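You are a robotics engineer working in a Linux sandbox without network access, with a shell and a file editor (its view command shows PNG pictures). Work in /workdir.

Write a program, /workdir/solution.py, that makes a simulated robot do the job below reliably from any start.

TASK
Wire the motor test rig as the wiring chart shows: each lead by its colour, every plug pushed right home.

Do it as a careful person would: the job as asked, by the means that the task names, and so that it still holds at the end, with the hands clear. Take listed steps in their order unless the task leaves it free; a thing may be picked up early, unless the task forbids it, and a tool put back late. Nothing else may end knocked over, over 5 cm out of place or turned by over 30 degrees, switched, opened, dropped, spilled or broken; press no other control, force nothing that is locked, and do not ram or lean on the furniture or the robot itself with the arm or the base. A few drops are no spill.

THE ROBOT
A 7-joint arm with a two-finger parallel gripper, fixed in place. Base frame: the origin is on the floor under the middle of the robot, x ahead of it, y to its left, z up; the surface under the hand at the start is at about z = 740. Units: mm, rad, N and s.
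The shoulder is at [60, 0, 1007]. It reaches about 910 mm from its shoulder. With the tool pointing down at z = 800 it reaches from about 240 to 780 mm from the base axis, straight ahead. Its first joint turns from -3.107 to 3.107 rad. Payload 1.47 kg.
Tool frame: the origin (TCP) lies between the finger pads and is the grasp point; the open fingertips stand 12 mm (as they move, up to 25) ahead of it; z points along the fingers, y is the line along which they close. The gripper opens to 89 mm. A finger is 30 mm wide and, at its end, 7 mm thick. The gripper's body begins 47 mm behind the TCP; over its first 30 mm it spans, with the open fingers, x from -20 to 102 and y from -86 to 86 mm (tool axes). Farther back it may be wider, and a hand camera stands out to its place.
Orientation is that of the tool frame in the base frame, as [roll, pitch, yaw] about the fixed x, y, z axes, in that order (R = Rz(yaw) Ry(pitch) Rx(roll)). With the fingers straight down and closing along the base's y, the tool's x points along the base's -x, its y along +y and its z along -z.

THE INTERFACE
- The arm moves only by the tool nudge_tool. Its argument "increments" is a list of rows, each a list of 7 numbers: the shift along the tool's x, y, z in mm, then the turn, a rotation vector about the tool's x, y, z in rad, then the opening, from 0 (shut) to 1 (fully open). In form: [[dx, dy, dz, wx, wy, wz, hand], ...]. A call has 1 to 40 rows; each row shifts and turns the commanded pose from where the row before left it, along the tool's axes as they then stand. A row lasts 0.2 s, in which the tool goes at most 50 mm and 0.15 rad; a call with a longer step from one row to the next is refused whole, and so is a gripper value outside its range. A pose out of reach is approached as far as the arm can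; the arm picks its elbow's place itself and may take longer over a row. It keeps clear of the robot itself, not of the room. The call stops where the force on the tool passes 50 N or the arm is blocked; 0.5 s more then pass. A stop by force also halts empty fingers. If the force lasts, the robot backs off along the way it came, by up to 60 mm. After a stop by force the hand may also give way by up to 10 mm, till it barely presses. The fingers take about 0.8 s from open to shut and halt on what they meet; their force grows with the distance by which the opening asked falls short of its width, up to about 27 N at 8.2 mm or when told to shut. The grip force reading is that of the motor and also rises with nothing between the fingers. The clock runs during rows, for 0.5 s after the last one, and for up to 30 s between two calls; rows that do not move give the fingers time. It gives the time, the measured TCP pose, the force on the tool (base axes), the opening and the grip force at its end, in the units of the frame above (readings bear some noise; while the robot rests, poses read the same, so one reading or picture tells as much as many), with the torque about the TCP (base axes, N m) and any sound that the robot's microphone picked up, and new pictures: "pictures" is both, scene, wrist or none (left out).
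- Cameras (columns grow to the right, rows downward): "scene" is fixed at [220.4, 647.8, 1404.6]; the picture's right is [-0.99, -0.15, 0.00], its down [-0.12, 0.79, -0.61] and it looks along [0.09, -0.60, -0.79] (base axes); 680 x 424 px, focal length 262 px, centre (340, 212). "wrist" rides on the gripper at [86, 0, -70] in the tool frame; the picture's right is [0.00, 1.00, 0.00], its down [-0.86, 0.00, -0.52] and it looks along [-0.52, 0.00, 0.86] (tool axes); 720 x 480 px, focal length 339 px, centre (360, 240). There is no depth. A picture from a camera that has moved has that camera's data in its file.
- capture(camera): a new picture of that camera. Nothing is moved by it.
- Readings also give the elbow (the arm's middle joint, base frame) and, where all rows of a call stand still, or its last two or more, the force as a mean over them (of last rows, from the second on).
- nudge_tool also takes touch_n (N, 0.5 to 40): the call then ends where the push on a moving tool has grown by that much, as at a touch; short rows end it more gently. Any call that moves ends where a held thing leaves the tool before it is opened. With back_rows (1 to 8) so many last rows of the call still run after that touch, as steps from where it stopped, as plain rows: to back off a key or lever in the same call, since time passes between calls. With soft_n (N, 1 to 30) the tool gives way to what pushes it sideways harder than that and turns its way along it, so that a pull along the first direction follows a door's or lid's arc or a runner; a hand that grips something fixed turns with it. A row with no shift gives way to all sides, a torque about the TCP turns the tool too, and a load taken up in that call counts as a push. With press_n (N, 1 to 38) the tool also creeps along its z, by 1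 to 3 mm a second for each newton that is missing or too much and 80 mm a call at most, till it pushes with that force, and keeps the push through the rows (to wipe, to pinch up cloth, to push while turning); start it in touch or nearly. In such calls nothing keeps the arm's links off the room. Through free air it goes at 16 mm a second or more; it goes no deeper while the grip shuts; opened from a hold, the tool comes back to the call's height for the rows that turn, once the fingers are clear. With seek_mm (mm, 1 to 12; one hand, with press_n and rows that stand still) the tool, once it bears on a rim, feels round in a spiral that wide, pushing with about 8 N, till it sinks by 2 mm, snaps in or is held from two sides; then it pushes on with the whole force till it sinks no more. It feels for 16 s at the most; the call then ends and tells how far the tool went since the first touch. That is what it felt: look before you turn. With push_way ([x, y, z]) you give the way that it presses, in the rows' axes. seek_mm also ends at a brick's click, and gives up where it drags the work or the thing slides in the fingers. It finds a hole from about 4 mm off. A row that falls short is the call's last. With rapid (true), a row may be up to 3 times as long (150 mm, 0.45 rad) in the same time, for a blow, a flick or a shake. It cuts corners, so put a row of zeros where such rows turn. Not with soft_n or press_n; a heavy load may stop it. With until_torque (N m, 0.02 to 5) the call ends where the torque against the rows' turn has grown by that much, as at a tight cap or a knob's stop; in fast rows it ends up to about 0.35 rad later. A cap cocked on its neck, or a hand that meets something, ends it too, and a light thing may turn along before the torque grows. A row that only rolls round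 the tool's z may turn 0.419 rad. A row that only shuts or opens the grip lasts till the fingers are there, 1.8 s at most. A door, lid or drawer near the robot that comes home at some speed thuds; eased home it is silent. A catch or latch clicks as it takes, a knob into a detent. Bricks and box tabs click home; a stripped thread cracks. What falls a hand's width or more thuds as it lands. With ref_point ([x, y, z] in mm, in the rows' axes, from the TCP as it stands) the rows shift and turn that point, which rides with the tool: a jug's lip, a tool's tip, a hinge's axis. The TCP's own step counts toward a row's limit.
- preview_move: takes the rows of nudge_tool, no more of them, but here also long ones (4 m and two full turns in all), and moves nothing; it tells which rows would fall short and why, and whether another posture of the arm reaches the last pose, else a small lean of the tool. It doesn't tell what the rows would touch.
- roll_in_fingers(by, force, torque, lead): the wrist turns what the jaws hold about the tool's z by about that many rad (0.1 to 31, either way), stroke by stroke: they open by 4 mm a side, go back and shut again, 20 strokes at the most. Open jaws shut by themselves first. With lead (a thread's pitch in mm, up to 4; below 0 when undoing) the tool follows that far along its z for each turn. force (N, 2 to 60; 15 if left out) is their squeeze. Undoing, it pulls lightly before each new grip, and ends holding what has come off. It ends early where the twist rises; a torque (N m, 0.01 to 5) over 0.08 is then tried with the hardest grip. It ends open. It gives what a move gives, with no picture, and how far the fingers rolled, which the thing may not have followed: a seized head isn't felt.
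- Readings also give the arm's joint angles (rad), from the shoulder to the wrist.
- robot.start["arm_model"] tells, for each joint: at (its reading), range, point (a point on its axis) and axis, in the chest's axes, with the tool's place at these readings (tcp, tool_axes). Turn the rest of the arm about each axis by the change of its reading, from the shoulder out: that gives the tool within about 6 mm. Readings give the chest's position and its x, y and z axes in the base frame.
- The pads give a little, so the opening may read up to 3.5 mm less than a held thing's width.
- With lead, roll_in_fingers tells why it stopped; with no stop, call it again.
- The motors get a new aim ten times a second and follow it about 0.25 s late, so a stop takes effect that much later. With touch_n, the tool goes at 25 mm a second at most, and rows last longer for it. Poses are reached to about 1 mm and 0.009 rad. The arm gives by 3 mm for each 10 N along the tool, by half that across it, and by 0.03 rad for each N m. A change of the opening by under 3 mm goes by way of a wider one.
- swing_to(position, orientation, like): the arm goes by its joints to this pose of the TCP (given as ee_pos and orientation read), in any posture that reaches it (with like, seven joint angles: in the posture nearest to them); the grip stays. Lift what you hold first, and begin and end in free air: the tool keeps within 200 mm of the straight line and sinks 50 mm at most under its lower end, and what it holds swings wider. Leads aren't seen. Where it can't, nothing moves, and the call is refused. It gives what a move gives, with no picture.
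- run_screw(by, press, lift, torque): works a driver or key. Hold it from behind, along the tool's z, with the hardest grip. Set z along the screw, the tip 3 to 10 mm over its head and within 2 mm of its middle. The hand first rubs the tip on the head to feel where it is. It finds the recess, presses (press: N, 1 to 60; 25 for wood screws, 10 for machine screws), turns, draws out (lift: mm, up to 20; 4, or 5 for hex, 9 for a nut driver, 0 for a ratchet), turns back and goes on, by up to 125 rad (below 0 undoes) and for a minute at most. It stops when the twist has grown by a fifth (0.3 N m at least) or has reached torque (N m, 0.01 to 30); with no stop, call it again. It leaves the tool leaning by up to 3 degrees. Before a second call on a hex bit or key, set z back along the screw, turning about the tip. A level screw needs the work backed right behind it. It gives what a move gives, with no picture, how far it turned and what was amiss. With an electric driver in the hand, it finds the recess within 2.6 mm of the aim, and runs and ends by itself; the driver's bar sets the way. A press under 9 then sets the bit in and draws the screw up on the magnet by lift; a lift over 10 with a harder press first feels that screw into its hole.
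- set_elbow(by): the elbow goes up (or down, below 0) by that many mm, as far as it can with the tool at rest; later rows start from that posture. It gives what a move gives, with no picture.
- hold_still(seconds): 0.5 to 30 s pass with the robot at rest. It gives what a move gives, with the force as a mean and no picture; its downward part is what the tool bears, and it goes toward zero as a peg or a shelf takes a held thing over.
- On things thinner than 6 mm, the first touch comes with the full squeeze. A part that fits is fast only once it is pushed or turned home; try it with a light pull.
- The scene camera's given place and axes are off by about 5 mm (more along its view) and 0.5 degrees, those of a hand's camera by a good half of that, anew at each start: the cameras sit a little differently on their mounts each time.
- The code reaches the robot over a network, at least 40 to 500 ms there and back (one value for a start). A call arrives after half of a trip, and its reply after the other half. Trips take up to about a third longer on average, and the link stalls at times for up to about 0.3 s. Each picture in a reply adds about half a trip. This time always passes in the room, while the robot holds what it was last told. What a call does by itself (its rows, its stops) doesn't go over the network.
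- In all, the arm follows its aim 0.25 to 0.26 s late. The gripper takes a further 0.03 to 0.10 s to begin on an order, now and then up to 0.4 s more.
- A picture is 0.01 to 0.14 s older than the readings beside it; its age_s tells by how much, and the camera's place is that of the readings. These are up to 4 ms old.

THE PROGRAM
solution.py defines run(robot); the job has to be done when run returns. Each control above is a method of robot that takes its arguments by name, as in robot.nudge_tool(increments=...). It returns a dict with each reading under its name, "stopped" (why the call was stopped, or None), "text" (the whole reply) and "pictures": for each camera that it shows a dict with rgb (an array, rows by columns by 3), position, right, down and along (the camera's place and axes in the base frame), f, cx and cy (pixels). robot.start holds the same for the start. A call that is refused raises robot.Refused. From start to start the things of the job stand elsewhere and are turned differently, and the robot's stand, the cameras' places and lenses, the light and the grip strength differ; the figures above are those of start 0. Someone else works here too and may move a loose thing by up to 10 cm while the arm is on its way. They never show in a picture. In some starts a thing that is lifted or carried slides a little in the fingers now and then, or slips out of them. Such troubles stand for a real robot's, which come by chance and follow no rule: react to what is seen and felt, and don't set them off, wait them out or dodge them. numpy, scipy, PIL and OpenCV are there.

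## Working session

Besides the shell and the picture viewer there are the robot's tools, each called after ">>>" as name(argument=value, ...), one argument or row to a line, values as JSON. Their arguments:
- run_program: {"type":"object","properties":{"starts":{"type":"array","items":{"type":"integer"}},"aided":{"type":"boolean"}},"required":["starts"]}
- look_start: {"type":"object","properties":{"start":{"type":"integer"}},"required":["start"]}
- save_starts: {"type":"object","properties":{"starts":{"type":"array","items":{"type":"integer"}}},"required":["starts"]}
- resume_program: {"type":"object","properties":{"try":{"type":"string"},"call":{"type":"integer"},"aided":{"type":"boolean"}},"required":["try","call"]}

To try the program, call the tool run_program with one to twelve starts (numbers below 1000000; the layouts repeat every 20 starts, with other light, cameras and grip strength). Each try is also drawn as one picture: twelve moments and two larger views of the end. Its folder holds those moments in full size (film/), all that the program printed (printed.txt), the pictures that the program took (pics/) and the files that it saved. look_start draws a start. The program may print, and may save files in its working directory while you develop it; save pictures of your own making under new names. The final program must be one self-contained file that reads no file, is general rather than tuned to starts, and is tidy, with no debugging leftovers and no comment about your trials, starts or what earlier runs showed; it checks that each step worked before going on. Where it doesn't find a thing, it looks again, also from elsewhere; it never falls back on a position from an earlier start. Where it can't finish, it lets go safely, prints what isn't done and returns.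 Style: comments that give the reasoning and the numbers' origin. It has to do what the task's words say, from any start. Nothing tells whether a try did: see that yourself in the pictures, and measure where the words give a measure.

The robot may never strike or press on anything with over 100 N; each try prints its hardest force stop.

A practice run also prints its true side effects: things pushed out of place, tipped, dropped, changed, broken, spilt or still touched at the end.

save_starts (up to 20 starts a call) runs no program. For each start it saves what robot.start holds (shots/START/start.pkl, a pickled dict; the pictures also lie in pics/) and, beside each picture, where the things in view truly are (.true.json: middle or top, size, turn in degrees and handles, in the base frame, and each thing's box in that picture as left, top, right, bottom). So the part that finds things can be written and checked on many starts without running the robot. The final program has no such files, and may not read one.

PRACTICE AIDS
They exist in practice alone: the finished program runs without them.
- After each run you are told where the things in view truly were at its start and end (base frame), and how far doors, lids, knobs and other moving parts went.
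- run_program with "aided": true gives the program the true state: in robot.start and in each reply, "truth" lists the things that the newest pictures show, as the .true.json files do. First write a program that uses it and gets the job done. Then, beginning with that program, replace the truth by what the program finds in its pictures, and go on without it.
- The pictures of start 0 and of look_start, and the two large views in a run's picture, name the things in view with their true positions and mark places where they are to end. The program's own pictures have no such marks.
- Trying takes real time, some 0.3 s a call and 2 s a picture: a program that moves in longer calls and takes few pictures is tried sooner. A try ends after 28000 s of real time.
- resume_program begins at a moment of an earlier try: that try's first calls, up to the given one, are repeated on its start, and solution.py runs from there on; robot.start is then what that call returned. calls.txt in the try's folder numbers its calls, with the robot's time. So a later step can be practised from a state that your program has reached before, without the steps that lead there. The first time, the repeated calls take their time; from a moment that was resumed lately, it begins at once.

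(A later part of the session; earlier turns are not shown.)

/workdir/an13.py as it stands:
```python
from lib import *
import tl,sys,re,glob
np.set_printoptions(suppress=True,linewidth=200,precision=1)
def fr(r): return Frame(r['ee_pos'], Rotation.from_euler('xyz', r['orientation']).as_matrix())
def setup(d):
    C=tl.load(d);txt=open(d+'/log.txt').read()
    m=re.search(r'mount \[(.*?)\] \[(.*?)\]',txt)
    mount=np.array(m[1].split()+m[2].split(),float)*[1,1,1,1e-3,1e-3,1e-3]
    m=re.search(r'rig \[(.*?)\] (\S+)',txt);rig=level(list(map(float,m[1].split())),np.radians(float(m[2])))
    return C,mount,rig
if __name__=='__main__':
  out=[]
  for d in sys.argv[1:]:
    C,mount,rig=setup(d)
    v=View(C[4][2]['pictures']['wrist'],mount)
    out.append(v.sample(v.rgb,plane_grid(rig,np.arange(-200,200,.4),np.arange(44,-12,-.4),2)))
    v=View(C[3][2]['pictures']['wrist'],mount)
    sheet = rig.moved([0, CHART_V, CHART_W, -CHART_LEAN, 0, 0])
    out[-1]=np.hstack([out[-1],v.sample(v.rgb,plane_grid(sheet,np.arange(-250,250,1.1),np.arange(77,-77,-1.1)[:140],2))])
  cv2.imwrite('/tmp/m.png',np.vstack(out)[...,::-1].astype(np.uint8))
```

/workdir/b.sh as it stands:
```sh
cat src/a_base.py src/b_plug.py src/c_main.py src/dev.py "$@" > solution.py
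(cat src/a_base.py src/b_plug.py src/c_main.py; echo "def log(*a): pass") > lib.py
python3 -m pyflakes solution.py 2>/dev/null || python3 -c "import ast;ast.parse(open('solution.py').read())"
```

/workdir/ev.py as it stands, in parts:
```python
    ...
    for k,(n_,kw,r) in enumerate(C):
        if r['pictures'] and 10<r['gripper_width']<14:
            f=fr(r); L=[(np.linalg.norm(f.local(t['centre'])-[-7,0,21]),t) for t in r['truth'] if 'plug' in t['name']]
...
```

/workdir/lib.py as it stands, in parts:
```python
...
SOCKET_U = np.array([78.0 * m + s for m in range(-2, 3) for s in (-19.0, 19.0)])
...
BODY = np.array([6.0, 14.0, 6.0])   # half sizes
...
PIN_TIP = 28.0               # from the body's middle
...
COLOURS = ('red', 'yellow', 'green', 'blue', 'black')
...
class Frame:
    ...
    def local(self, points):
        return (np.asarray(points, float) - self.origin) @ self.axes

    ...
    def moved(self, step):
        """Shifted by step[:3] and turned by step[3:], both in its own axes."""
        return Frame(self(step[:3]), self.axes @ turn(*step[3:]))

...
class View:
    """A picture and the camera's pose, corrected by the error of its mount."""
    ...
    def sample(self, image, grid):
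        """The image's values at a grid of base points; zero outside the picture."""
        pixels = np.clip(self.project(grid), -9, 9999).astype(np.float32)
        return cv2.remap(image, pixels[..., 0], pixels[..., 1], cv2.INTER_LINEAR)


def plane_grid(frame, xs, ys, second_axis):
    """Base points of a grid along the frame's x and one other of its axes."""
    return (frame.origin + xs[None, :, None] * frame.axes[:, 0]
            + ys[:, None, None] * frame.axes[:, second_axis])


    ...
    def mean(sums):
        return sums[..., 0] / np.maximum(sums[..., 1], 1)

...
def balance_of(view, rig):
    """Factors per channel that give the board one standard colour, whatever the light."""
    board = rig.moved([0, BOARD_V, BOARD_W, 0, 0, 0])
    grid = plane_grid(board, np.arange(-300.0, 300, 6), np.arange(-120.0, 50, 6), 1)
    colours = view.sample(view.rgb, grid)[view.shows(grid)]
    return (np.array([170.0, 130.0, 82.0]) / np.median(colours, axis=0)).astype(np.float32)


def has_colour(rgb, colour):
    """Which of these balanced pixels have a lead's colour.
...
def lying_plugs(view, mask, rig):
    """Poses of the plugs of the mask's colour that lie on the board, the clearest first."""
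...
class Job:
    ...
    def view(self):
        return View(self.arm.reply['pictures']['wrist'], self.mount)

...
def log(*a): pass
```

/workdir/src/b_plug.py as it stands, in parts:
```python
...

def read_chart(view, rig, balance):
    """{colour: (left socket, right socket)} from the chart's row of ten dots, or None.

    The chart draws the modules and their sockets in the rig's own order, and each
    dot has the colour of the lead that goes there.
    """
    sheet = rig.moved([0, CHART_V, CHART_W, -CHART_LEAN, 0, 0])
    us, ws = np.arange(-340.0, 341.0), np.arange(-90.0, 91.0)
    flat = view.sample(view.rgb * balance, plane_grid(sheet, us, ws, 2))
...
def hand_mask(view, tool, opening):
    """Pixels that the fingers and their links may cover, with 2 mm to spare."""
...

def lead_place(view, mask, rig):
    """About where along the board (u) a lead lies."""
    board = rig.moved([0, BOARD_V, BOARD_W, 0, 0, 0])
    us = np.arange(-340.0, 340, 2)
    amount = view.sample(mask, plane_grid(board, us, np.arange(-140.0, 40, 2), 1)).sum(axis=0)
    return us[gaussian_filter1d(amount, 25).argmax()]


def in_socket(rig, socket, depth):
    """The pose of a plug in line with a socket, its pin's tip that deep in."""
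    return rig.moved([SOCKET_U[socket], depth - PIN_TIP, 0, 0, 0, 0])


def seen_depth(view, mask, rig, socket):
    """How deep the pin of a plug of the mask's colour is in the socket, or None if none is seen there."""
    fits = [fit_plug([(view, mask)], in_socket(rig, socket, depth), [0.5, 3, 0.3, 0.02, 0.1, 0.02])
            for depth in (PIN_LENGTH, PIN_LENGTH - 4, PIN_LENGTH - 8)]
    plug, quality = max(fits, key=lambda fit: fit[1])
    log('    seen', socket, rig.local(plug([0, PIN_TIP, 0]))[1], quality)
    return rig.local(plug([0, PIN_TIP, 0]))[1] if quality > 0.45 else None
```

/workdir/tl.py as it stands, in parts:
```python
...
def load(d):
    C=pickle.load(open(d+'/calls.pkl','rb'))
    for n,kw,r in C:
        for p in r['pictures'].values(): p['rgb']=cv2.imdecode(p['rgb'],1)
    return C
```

```bash
cd /workdir && sed -i "s/if r\['pictures'\] and 10<r\['gripper_width'\]<14:/if r['pictures'] and 10<r.get('gripper_width',0)<14:/" ev.py && python3 ev.py $(ls -d runs/014_start* | grep -v 518) 2>&1 | cut -c1-200; grep -h -B3 -A3 sought runs/014_start316/log.txt runs/014_start821/log.txt | cut -c1-200; grep -c capture runs/014_start*/log.txt; cat runs/014_start1129/log.txt | head -20 | cut -c1-200
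```

```text
runs/014_start1023 rig moved [0. 0. 0.] v [ 0.   0.1  0.2 -0.  -0.4 -0.3 -0.2  0.4 -0.6  0.3]
runs/014_start1129 rig moved [1. 1. 0.] v [ 0.2 -0.2 -0.3 -0.2  0.  -1.1  0.6 -0.   0.1  0.3]
runs/014_start114 rig moved [0. 0. 0.] v [-0. -0. -0. -0.  0.  0.  0.  0. -0.  0.]
runs/014_start1230 rig moved [0. 0. 0.] v [ 0.1 -0.1 -0.4  0.2 -0.5  0.1 -0.1  0.2 -0.2  0.4]
runs/014_start215 rig moved [1. 0. 0.] v [-0.1  0.3 -0.3  0.2  0.1 -0.1  0.2  0.2 -0.1 -0.2]
runs/014_start316 rig moved [0. 1. 0.] v [ 0.1 -0.  -0.2  0.2 -0.4  0.  -0.1  0.1 -0.1  0.2]
runs/014_start417 rig moved [0. 0. 0.] v [ 0.   0.1 -0.4 -0.1 -0.2  0.1  0.2 -0.   0.2 -0.1]
runs/014_start619 rig moved [0. 1. 0.] v [-0.   0.   0.2 -0.1  0.3  0.5 -0.2 -0.3  0.1 -0.4]
runs/014_start720 rig moved [1. 0. 0.] v [ 0.   0.  -0.   0.   0.7 -0.  -0.  -0.   0.  -0. ]
runs/014_start821 rig moved [1. 0. 0.] v [-0.3 -0.   0.7  0.   0.3 -0.1  0.2 -0.4  0.3 -0.1]
runs/014_start922 rig moved [0. 0. 0.] v [ 0.6 -0.1 -0.  -0.2 -0.   0.1  0.1  0.  -0.1  0. ]
# 154 nudge t 325.0 13 [655.8, 315.3, 814.3] F [-1.2, 0.1, 0.8] w 12.1 q [ 0.96  1.   -0.78  1.25  0.74  1.13  2.48]   stopped in row 12: the force on the tool changed by as much as was ask
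in [ 1.    0.64 -0.6 ] [-0.92 -0.78  0.8 ]
# 155 nudge t 328.5 2 [661.9, 322.0, 816.1] F [-5.13, -2.83, 1.77] w 12.1 q [ 0.91  1.04 -0.77  1.13  0.73  1.2   2.51]   stopped in row 2: it sank and bears again, or is held from two sides; 
sought [0.12 9.18 0.39] [-1.63 -5.63  1.77] n: [-0.0, -0.1, 1007.0]
chest axes: [[1.0, 0.0, 0.0], [0.0, 1.0, 0.0], [0.0, 0.0, 1.0]]
stopped in row 2: it sank and bears again, or is held from two sides; the commanded pose is now the measured one
# 156 nudge t 329.9 4 [661.1, 322.5, 815.1] F [-4.16, -1.86, 2.27] w 12.1 q [ 0.94  1.01 -0.78  1.2   0.74  1.13  2.5 ]   
--
# 95 nudge t 196.7 13 [423.8, 340.2, 815.0] F [-0.8, 0.2, 1.7] w 11.9 q [-0.42  1.    1.39  2.03 -1.1   1.19 -2.48]   stopped in row 11: the force on the tool changed by as much as was ask
in [-0.43  0.9  -0.4 ] [-0.71 -0.42  1.7 ]
# 96 nudge t 204.6 2 [432.8, 348.0, 816.3] F [-4.72, -4.99, 2.1] w 11.9 q [-0.37  1.01  1.36  1.96 -1.06  1.22 -2.53]  snap stopped in row 2: it sank and bears again, or is held from two sides; 
sought [-0.07 12.23  0.07] [ 0.12 -6.87  2.1 ] .1, 1007.3]
chest axes: [[1.0, 0.0, 0.0], [0.0, 1.0, 0.0], [0.0, 0.0, 1.0]]
heard: snap
stopped in row 2: it sank and bears again, or is held from two sides; the commanded pose is now the measured one
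runs/014_start1023/log.txt:1
runs/014_start1129/log.txt:1
runs/014_start114/log.txt:1
runs/014_start1230/log.txt:1
runs/014_start215/log.txt:1
runs/014_start316/log.txt:1
runs/014_start417/log.txt:1
runs/014_start518/log.txt:1
runs/014_start619/log.txt:1
runs/014_start720/log.txt:1
runs/014_start821/log.txt:1
runs/014_start922/log.txt:1
# 1 capture taken
# 2 swing t 9.2 0 [506.0, 322.3, 1084.2] F [-0.4, -0.2, 0.4] w 89.0 q [ 1.43  0.45 -1.1   1.36  0.4   1.57  2.71]   
# 3 preview_move every row is in reach
# 4 nudge t 10.7 3 [505.9, 322.2, 1084.3] F [0.14, 0.02, 0.05] w 89.0 q [ 1.43  0.45 -1.1   1.36  0.4   1.57  2.71] PIC  
# 5 preview_move every row is in reach
# 6 nudge t 15.3 8 [521.1, 337.6, 924.2] F [0.31, -0.16, -0.08] w 89.0 q [ 1.6   0.23 -0.96  2.21  0.79  0.34  2.35] PIC  
close_in 0.9
# 7 preview_move every row is in reach
# 8 preview_move every row is in reach
# 9 nudge t 22.2 5 [544.6, 360.8, 864.8] F [0.2, 0.01, -0.2] w 89.0 q [ 1.42  0.54 -0.86  1.95  0.82  0.6   2.43] PIC  
# 10 preview_move every row is in reach
# 11 preview_move every row is in reach
# 12 nudge t 24.6 5 [532.9, 350.4, 863.3] F [-0.37, -0.12, -0.04] w 89.0 q [ 1.33  0.7  -0.89  1.64  0.6   1.1   2.63] PIC  
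# 13 preview_move every row is in reach
# 14 preview_move every row is in reach
# 15 nudge t 27.7 9 [576.2, 321.4, 884.0] F [0.25, 0.08, 0.06] w 89.0 q [ 1.1   0.58 -0.73  1.67  0.67  1.    1.76] PIC  
# 16 preview_move every row is in reach
# 17 preview_move every row is in reach
# 18 nudge t 31.1 10 [512.3, 384.9, 882.9] F [-0.29, 0.21, -0.01] w 89.0 q [ 1.64  0.57 -1.02  1.94  0.69  0.68  2.88] PIC  
rig [602.86 415.19 794.6 ] -44.54 mount [-1.57  0.04  5.61] [-1.04 -4.54 -2.57] 0.19 43 5
```

```bash
cd /workdir && sh b.sh && cat > an15.py <<'E'
from an13 import *
import pickle
# collect inspect views with truth
def views(d):
    C,mount,rig=setup(d)
    L=open(d+'/log.txt').read().split('\n');last=None
    bal=balance_of(View(C[4][2]['pictures']['wrist'],mount),rig)
    for l in L:
        if l.startswith('#') and 'PIC' in l: last=int(l.split()[1])
        if l.startswith('inspect'):
            _,c,s,dep=l.split()
            r=C[last][2];v=View(r['pictures']['wrist'],mount)
            yield v,r,rig,bal,c,int(s)
if __name__=='__main__':
    out=[]
    for d in ['runs/014_start114','runs/014_start922','runs/014_start1023']:
        row=[]
        for v,r,rig,bal,c,s in list(views(d))[10:]:
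            f=rig.moved([SOCKET_U[s],0,-5,0,0,0])
            g=plane_grid(f,np.arange(-14,14,.2),np.arange(14,-56,-.2),1)
            row.append(v.sample(v.rgb*bal,g))
        out.append(np.hstack(row))
    cv2.imwrite('/tmp/m.png',np.clip(np.vstack(out),0,255)[...,::-1].astype(np.uint8))
E
python3 an15.py
```

```text
Traceback (most recent call last):
  File "/workdir/an15.py", line 18, in <module>
    for v,r,rig,bal,c,s in list(views(d))[10:]:
                           ~~~~^^^^^^^^^^
  File "/workdir/an15.py", line 7, in views
    bal=balance_of(View(C[4][2]['pictures']['wrist'],mount),rig)
                        ~~~~~~~~~~~~~~~~~~~^^^^^^^^^
KeyError: 'wrist'
```

View /tmp/m.png

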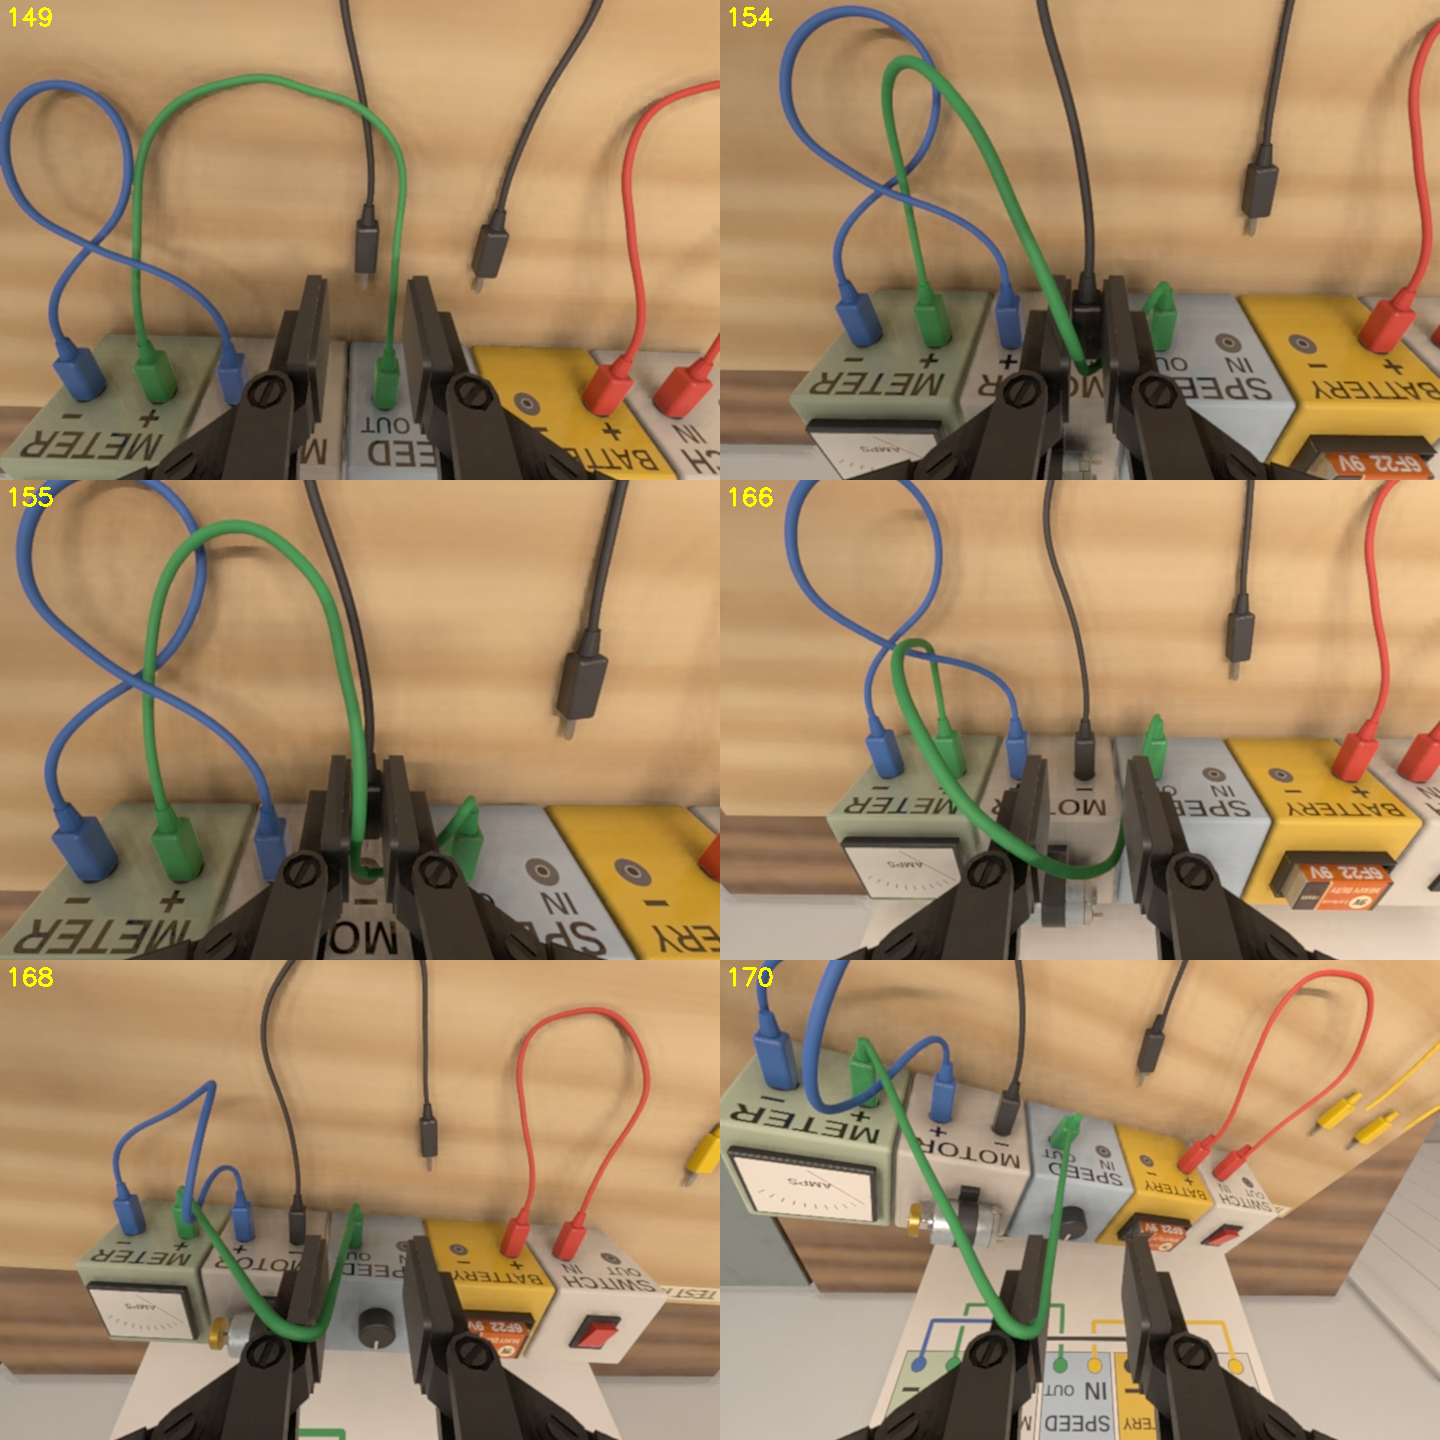

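```bash
cd /workdir && python3 - <<'E'
s=open('an15.py').read()
s=s.replace("    bal=balance_of(View(C[4][2]['pictures']['wrist'],mount),rig)","    bal=balance_of(above_of(C,mount),rig)")
s=s.replace("def views(d):","""def above_of(C,mount):
    return View([r for n,k,r in C if n=='nudge_tool' and r['pictures']][0]['pictures']['wrist'],mount)
def views(d):""")
open('an15.py','w').write(s)
E
python3 an15.py && cp /tmp/m.png /tmp/m2.png
```

```text
(no output)
```

View /tmp/m2.png

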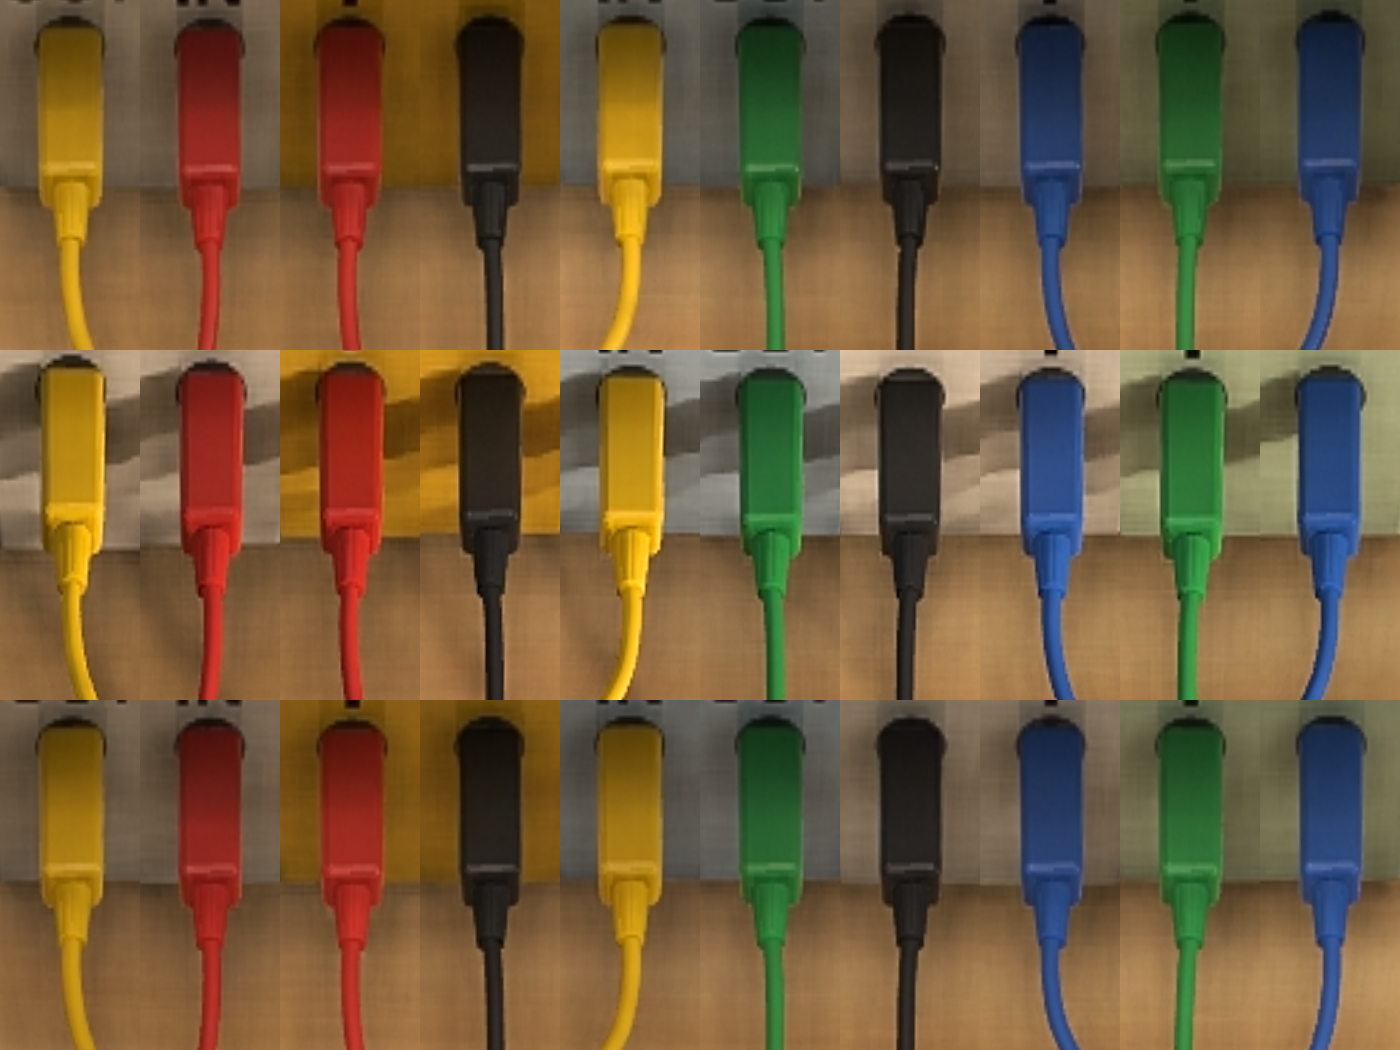

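```bash
cd /workdir && cat > an16.py <<'E'
from an15 import *
import collections
def seen_depth2(view, balance, colour, rig, socket):
    step=0.25
    us, vs = np.arange(-10,10.1,step), np.arange(-10,-46,-step)
    top = view.sample(view.rgb*balance, plane_grid(rig.moved([SOCKET_U[socket],0,-5,0,0,0]), us, vs, 1))
    core = top[np.ix_((vs<-12)&(vs>-20), np.abs(us)<3.5)]
    if has_colour(core,colour).mean()<0.7: return None
    body=np.median(core,axis=(0,1))
    unlike=np.linalg.norm(top-body,axis=2)
    beside=np.median(unlike[:,np.abs(us)>8.4],axis=1,keepdims=True)
    width=(unlike<0.5*beside+1e-6)[:,np.abs(us)<8].sum(axis=1)*step
    k=int(4/step)
    drop=np.convolve(width,np.r_[-np.ones(k),np.ones(k)]/k,'same')
    drop[:k]=drop[-k:]=0
    return vs[drop.argmax()],drop.max(),width[8:40].mean()
D=collections.defaultdict(list)
for d in sorted(glob.glob('runs/014_start*')):
    if '518' in d: continue
    for v,r,rig,bal,c,s in views(d):
        x=seen_depth2(v,bal,c,rig,s)
        t=min([rig.local(t['centre']) for t in r['truth'] if t['name']==c+' test plug'],key=lambda p:np.linalg.norm(p-[SOCKET_U[s],-12,0]))
        if x is None: print('none',d,s);continue
        D[c].append((x[0]-t[1]-12.2,x[1],x[2]))
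for c,v in D.items():
    v=np.array(v);print(c,len(v),*[np.percentile(v[:,i],[0,5,50,95,100]).round(1) for i in range(3)])
E
python3 an16.py
cat > an17.py <<'E'
from an15 import *
import os
for d in sorted(glob.glob('runs/014_start*'))+sorted(glob.glob('runs/013_start*')):
    C,mount,rig=setup(d);ab=above_of(C,mount);bal=balance_of(ab,rig)
    print(d[5:],*[(c,[int(rig.local(p.origin)[0]) for p in lying_plugs(ab,has_colour(ab.rgb*bal,c).astype(np.float32),rig)]) for c in COLOURS])
E
python3 an17.py
```

```text
black 44 [-28.4 -28.2 -27.6 -27.  -26.8] [3.2 3.6 4.1 4.4 4.4] [10.6 11.1 12.1 12.5 12.6]
green 44 [-28.9 -27.8 -20.  -18.5 -18.3] [2.5 2.9 4.3 6.1 6.6] [10.  10.2 11.  12.2 12.3]
red 44 [-28.8 -28.3 -27.3 -19.5 -18.4] [2.9 3.3 4.4 6.1 6.4] [ 9.2  9.5 11.2 12.  12.1]
blue 44 [-28.6 -28.  -27.4 -22.4 -22.2] [2.6 2.7 3.6 4.1 4.1] [10.8 10.9 11.6 12.3 12.4]
yellow 44 [-28.5 -28.3 -27.7 -24.  -21.1] [3.8 4.  5.1 6.8 7.2] [ 8.7  9.1 11.7 12.6 12.6]
014_start1023 ('red', [-166, -102]) ('yellow', [-301, -237]) ('green', [167, 103]) ('blue', [302, 238]) ('black', [32, -31])
014_start1129 ('red', [-166, -102]) ('yellow', [-237, -301]) ('green', [167, 102]) ('blue', [302, 238]) ('black', [-31, 32])
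014_start114 ('red', [-102, -166]) ('yellow', [-237, -300]) ('green', [167, 103]) ('blue', [302, 238]) ('black', [32, -31])
014_start1230 ('red', [-102, -166]) ('yellow', [-301, -237]) ('green', [166, 102]) ('blue', [302, 237]) ('black', [32])
014_start215 ('red', [-166, -102]) ('yellow', [-301, -237]) ('green', [167, 103]) ('blue', [302, 238]) ('black', [32, -31])
014_start316 ('red', [-102, -166]) ('yellow', [-237, -301]) ('green', [167, 103]) ('blue', [238, 302]) ('black', [32, -31, 138])
014_start417 ('red', [-166, -103]) ('yellow', [-301, -237]) ('green', [166, 102]) ('blue', [301, 237]) ('black', [-32, 32])
014_start518 ('red', [-166, -102]) ('yellow', [-301, -237]) ('green', [167, 103]) ('blue', [302, 238]) ('black', [])
014_start619 ('red', [-167, -102]) ('yellow', [-237, -301]) ('green', [166, 102]) ('blue', [302, 237]) ('black', [-32, 32])
014_start720 ('red', [-167, -103]) ('yellow', [-302, -238]) ('green', [166, 102]) ('blue', [301, 237]) ('black', [31, -32])
014_start821 ('red', [-167, -103]) ('yellow', [-302, -238]) ('green', [166, 102]) ('blue', [237, 301]) ('black', [31, -32])
014_start922 ('red', [-166, -103]) ('yellow', [-301, -237]) ('green', [166, 102]) ('blue', [301, 237]) ('black', [32, -32])
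013_start13 ('red', [-166, -102]) ('yellow', [-301, -237]) ('green', [166, 102]) ('blue', [237, 301]) ('black', [-32, 32])
013_start4 ('red', [-167, -103]) ('yellow', [-302, -238]) ('green', [166, 102]) ('blue', [301, 237]) ('black', [-32, 31])
```

```bash
cd /workdir && cat > an18.py <<'E'
from an15 import *
out=[]
for d in sorted(glob.glob('runs/014_start*')):
    C,mount,rig=setup(d);ab=above_of(C,mount);bal=balance_of(ab,rig)
    fl=rig.moved([0,0,-36,0,0,0]);g=plane_grid(fl,np.arange(-60,180,.8),np.arange(0,-130,-.8),1)
    im=ab.sample(ab.rgb*bal,g);m=ab.sample(has_colour(ab.rgb*bal,'black').astype(np.float32),g)
    out.append(np.vstack([im,np.dstack([m*255]*3)]))
    core=ab.sample(ab.rgb*bal,plane_grid(fl,np.r_[-35:-29:1.,29:35:1.],np.arange(-84,-64.),1)).reshape(-1,3)
    near=ab.sample(ab.rgb*bal,plane_grid(fl,np.r_[-15:15:1.],np.arange(-84,-64.),1)).reshape(-1,3)
    print(d[9:],np.median(core,0),np.median(near,0),bal)
cv2.imwrite('/tmp/m.png',np.clip(np.vstack([np.hstack(out[i:i+4]) for i in (0,4,8)]),0,255)[...,::-1].astype(np.uint8))
E
python3 an18.py
```

```text
start1023 [50.  44.7 40.7] [167.6 124.6  76.9] [1. 1. 1.]
start1129 [48.9 44.6 41. ] [164.1 123.7  76.1] [0.9 0.9 0.9]
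start114 [48.3 43.9 39.8] [167.9 126.9  78.2] [1.1 1.1 1.1]
start1230 [46.9 42.4 38.1] [153.4 113.1  69. ] [0.9 1.  1. ]
start215 [49.2 44.1 39.5] [164.2 122.6  75.6] [0.9 0.9 0.9]
start316 [44.2 40.6 37.8] [160.7 120.5  75.2] [1.1 1.  1. ]
start417 [45.9 41.9 39. ] [186.8 138.5  84.4] [1. 1. 1.]
start518 [47.6 42.7 38.3] [166.7 124.8  77.2] [1. 1. 1.]
start619 [51.1 45.2 40.5] [163.5 122.7  75. ] [0.8 0.9 0.9]
start720 [50.5 45.8 41.4] [167.7 125.7  76.7] [1.  1.1 1.1]
start821 [49.  44.6 40.7] [167.9 126.5  78.5] [0.9 0.9 0.9]
start922 [46.6 43.7 41. ] [173.2 130.5  80.4] [1.1 1.1 1.1]
```

View /tmp/m.png

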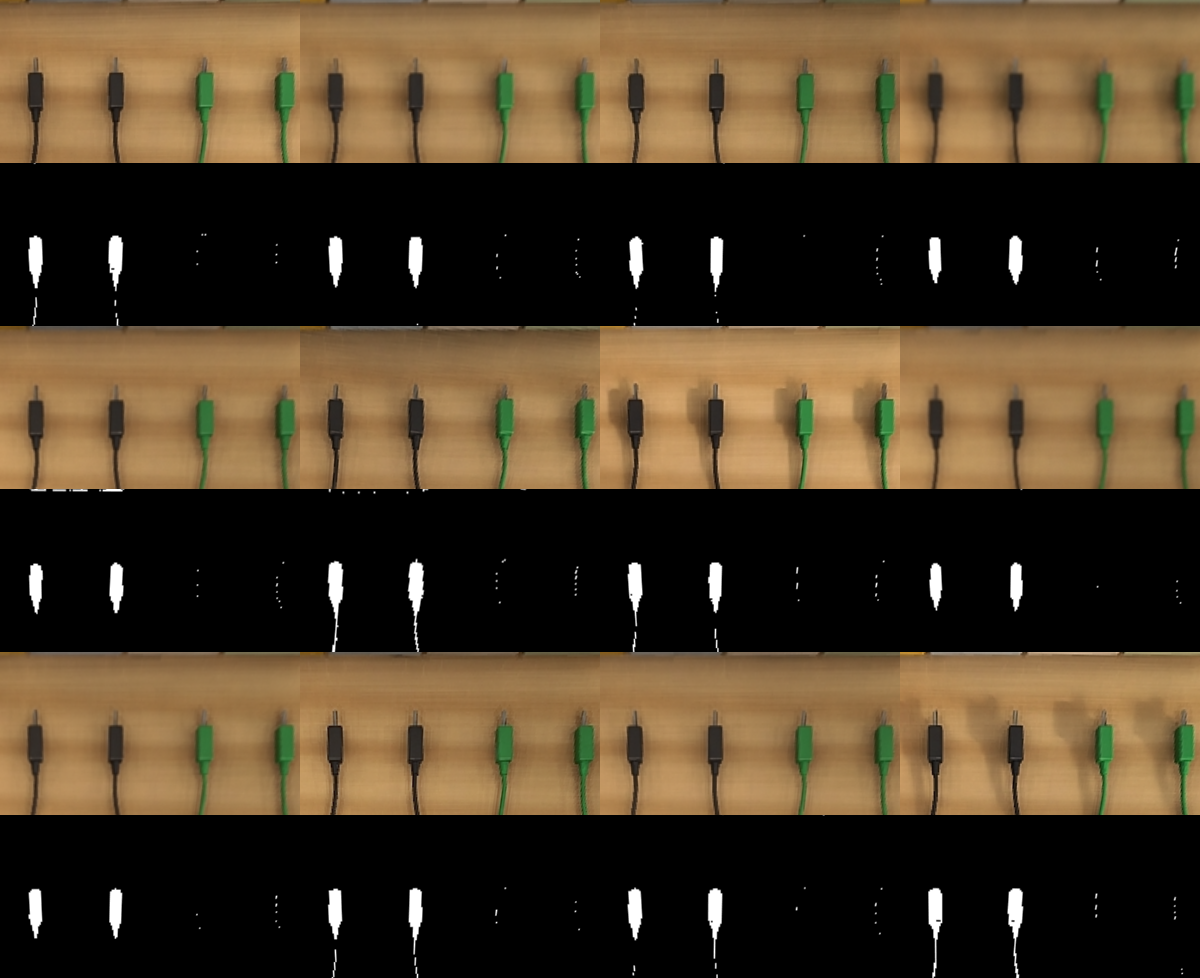

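```bash
cd /workdir && python3 - <<'E'
p='src/b_plug.py';s=open(p).read()
s=s.replace('''def read_chart(''','''def colour_mask(view, balance, colour):
    """The picture's pixels that have a lead's colour."""
    rgb = view.rgb * balance
    mask = has_colour(rgb, colour)
    if colour == 'black':
        # Half black and half board looks like board in shade, so it counts only next to full black.
        mask = (cv2.dilate(mask.astype(np.uint8), np.ones((3, 3))) > 0) & (rgb.max(axis=-1) < 110)
    return mask


def read_chart(''',1)
a=s.index('def lead_place(');b=s.index('def in_socket(')
s=s[:a]+s[b:]
a=s.index('def seen_depth(')
s=s[:a]+'''def seen_depth(view, mask, rig, socket):
    """How deep a plug of the mask's colour is in the socket, or None if none is seen there.

    It is told by the shoulder where the body (12 mm wide) ends and the boot (7.5) begins.
    """
    step = 0.25
    us, vs = np.arange(-7.5, 7.6, step), np.arange(-18.0, -48.0, -step)
    underside = rig.moved([SOCKET_U[socket], 0, 1 - BODY[2], 0, 0, 0])
    width = view.sample(mask, plane_grid(underside, us, vs, 1)).sum(axis=1) * step
    span = int(4 / step)
    means = np.convolve(width, np.ones(span) / span, 'valid')
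    at = np.argmax(means[:-span] - means[span:])
    log('    seen', socket, vs[at + span] + PIN_TIP + BODY[1], means[at], means[at + span])
    if not (9.5 < means[at] < 14 and 4 < means[at + span] < means[at] - 2.5):
        return None
    return vs[at + span] + PIN_TIP + BODY[1]
'''
open(p,'w').write(s)
E
sh b.sh; cat > an16.py <<'E'
from an15 import *
import collections,lib
D=collections.defaultdict(list);got=[]
lib.log=lambda *a: got.append(a)
for d in sorted(glob.glob('runs/014_start*')):
    if '518' in d: continue
    for v,r,rig,bal,c,s in views(d):
        m=(colour_mask(v,bal,c)&~hand_mask(v,fr(r),r['gripper_width'])).astype(np.float32)
        x=seen_depth(v,m,rig,s)
        t=min([rig.local(t['centre']) for t in r['truth'] if t['name']==c+' test plug'],key=lambda p:np.linalg.norm(p-[SOCKET_U[s],-12,0]))
        if x is None: print('none',d,s,got[-1]);continue
        D[c].append((x,x-t[1]-12.2,*got[-1][-2:]))
for c,v in D.items():
    v=np.array(v);print(c,len(v),*[np.percentile(v[:,i],[0,5,50,95,100]).round(1) for i in range(4)])
E
python3 an16.py; sed -i "s/has_colour(ab.rgb\*bal,c)/colour_mask(ab,bal,c)/" an17.py; python3 an17.py | sed 's/.*black/black/'
```

```text
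none runs/014_start720 6 ('    seen', 6, np.float64(17.75), np.float64(14.23895263671875), np.float64(10.779159545898438))
black 43 [14.  14.2 14.5 15.2 15.8] [13.1 13.5 14.2 15.  15.5] [10.5 10.8 11.3 12.  12.5] [6.8 7.  7.7 8.1 8.7]
green 44 [14.2 14.5 15.2 15.7 15.8] [13.6 13.8 14.5 15.3 15.6] [10.5 10.6 10.9 11.2 11.3] [6.7 6.7 6.9 7.2 7.2]
red 44 [14.  14.5 15.  15.5 15.5] [13.2 13.7 14.2 14.9 15.2] [10.9 11.  11.2 11.6 11.7] [6.8 6.9 7.1 7.4 7.6]
blue 44 [14.5 14.6 15.2 16.2 16.5] [13.6 13.9 14.7 15.6 15.7] [10.5 10.6 10.8 11.1 11.2] [6.6 6.6 6.9 7.1 7.2]
yellow 44 [14.5 14.8 15.2 15.8 16. ] [13.2 13.7 14.5 15.2 15.3] [10.4 10.6 11.1 11.6 11.6] [7.  7.1 7.6 7.9 8.1]
black', [32, -31])
black', [-31, 32])
black', [32, -31])
black', [-32, 32])
black', [32, -31])
black', [32, -31])
black', [-32, 32])
black', [32, -31])
black', [-32, 32])
black', [31, -32])
black', [31, -32])
black', [-32, 32])
black', [-32, 32])
black', [-32, 31])
```

```bash
cd /workdir && python3 - <<'E'
import glob,collections,re
H=collections.Counter();Q=[]
for f in glob.glob('runs/014_start*/log.txt'):
    if '518' in f: continue
    L=[l for l in open(f) if not l.startswith('#') and 'truth' not in l]
    for a,b,c in zip(L,L[1:],L[2:]):
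        if b.startswith('    labels'):
            kind='carry' if a.startswith('held') else 'wide' if c.startswith('plugs') else 'inspect'
            H[kind,int(b.split()[1])]+=1
        if b.startswith('close '): Q.append(float(b.split()[-1]))
print(sorted(H.items()));print(sorted(Q)[:8])
E
grep -h "stopped in" runs/014_start316/log.txt | head -2 | cut -c150-; python3 - <<'E'
import sys;sys.path.insert(0,'/workdir')
import pickle
C=pickle.load(open('/workdir/runs/014_start316/calls.pkl','rb'))
print(C[154][2]['text'][-420:])
E
```

```text
[(('carry', 2), 40), (('carry', 3), 29), (('carry', 4), 39), (('carry', 5), 1), (('carry', 6), 1), (('inspect', 4), 88), (('inspect', 5), 45), (('inspect', 6), 44), (('inspect', 7), 43), (('wide', 3), 1), (('wide', 4), 49), (('wide', 5), 27), (('wide', 6), 32), (('wide', 7), 1)]
[0.67, 0.69, 0.72, 0.73, 0.8, 0.82, 0.83, 0.86]
n the tool changed by as much as was ask
nd bears again, or is held from two sides; 
rce: 27.9
joint angles: [0.96, 0.995, -0.785, 1.248, 0.742, 1.126, 2.477]
elbow: [242.6, 194.7, 1135.2]
joints allow a turn about the tool's z of: [0.698, -6.109]
chest position: [-0.0, -0.1, 1007.0]
chest axes: [[1.0, 0.0, 0.0001], [0.0, 1.0, 0.0], [-0.0001, 0.0, 1.0]]
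stopped in row 12: the force on the tool changed by as much as was asked; the commanded pose now lies on the row's line, as far along as the tool got
```

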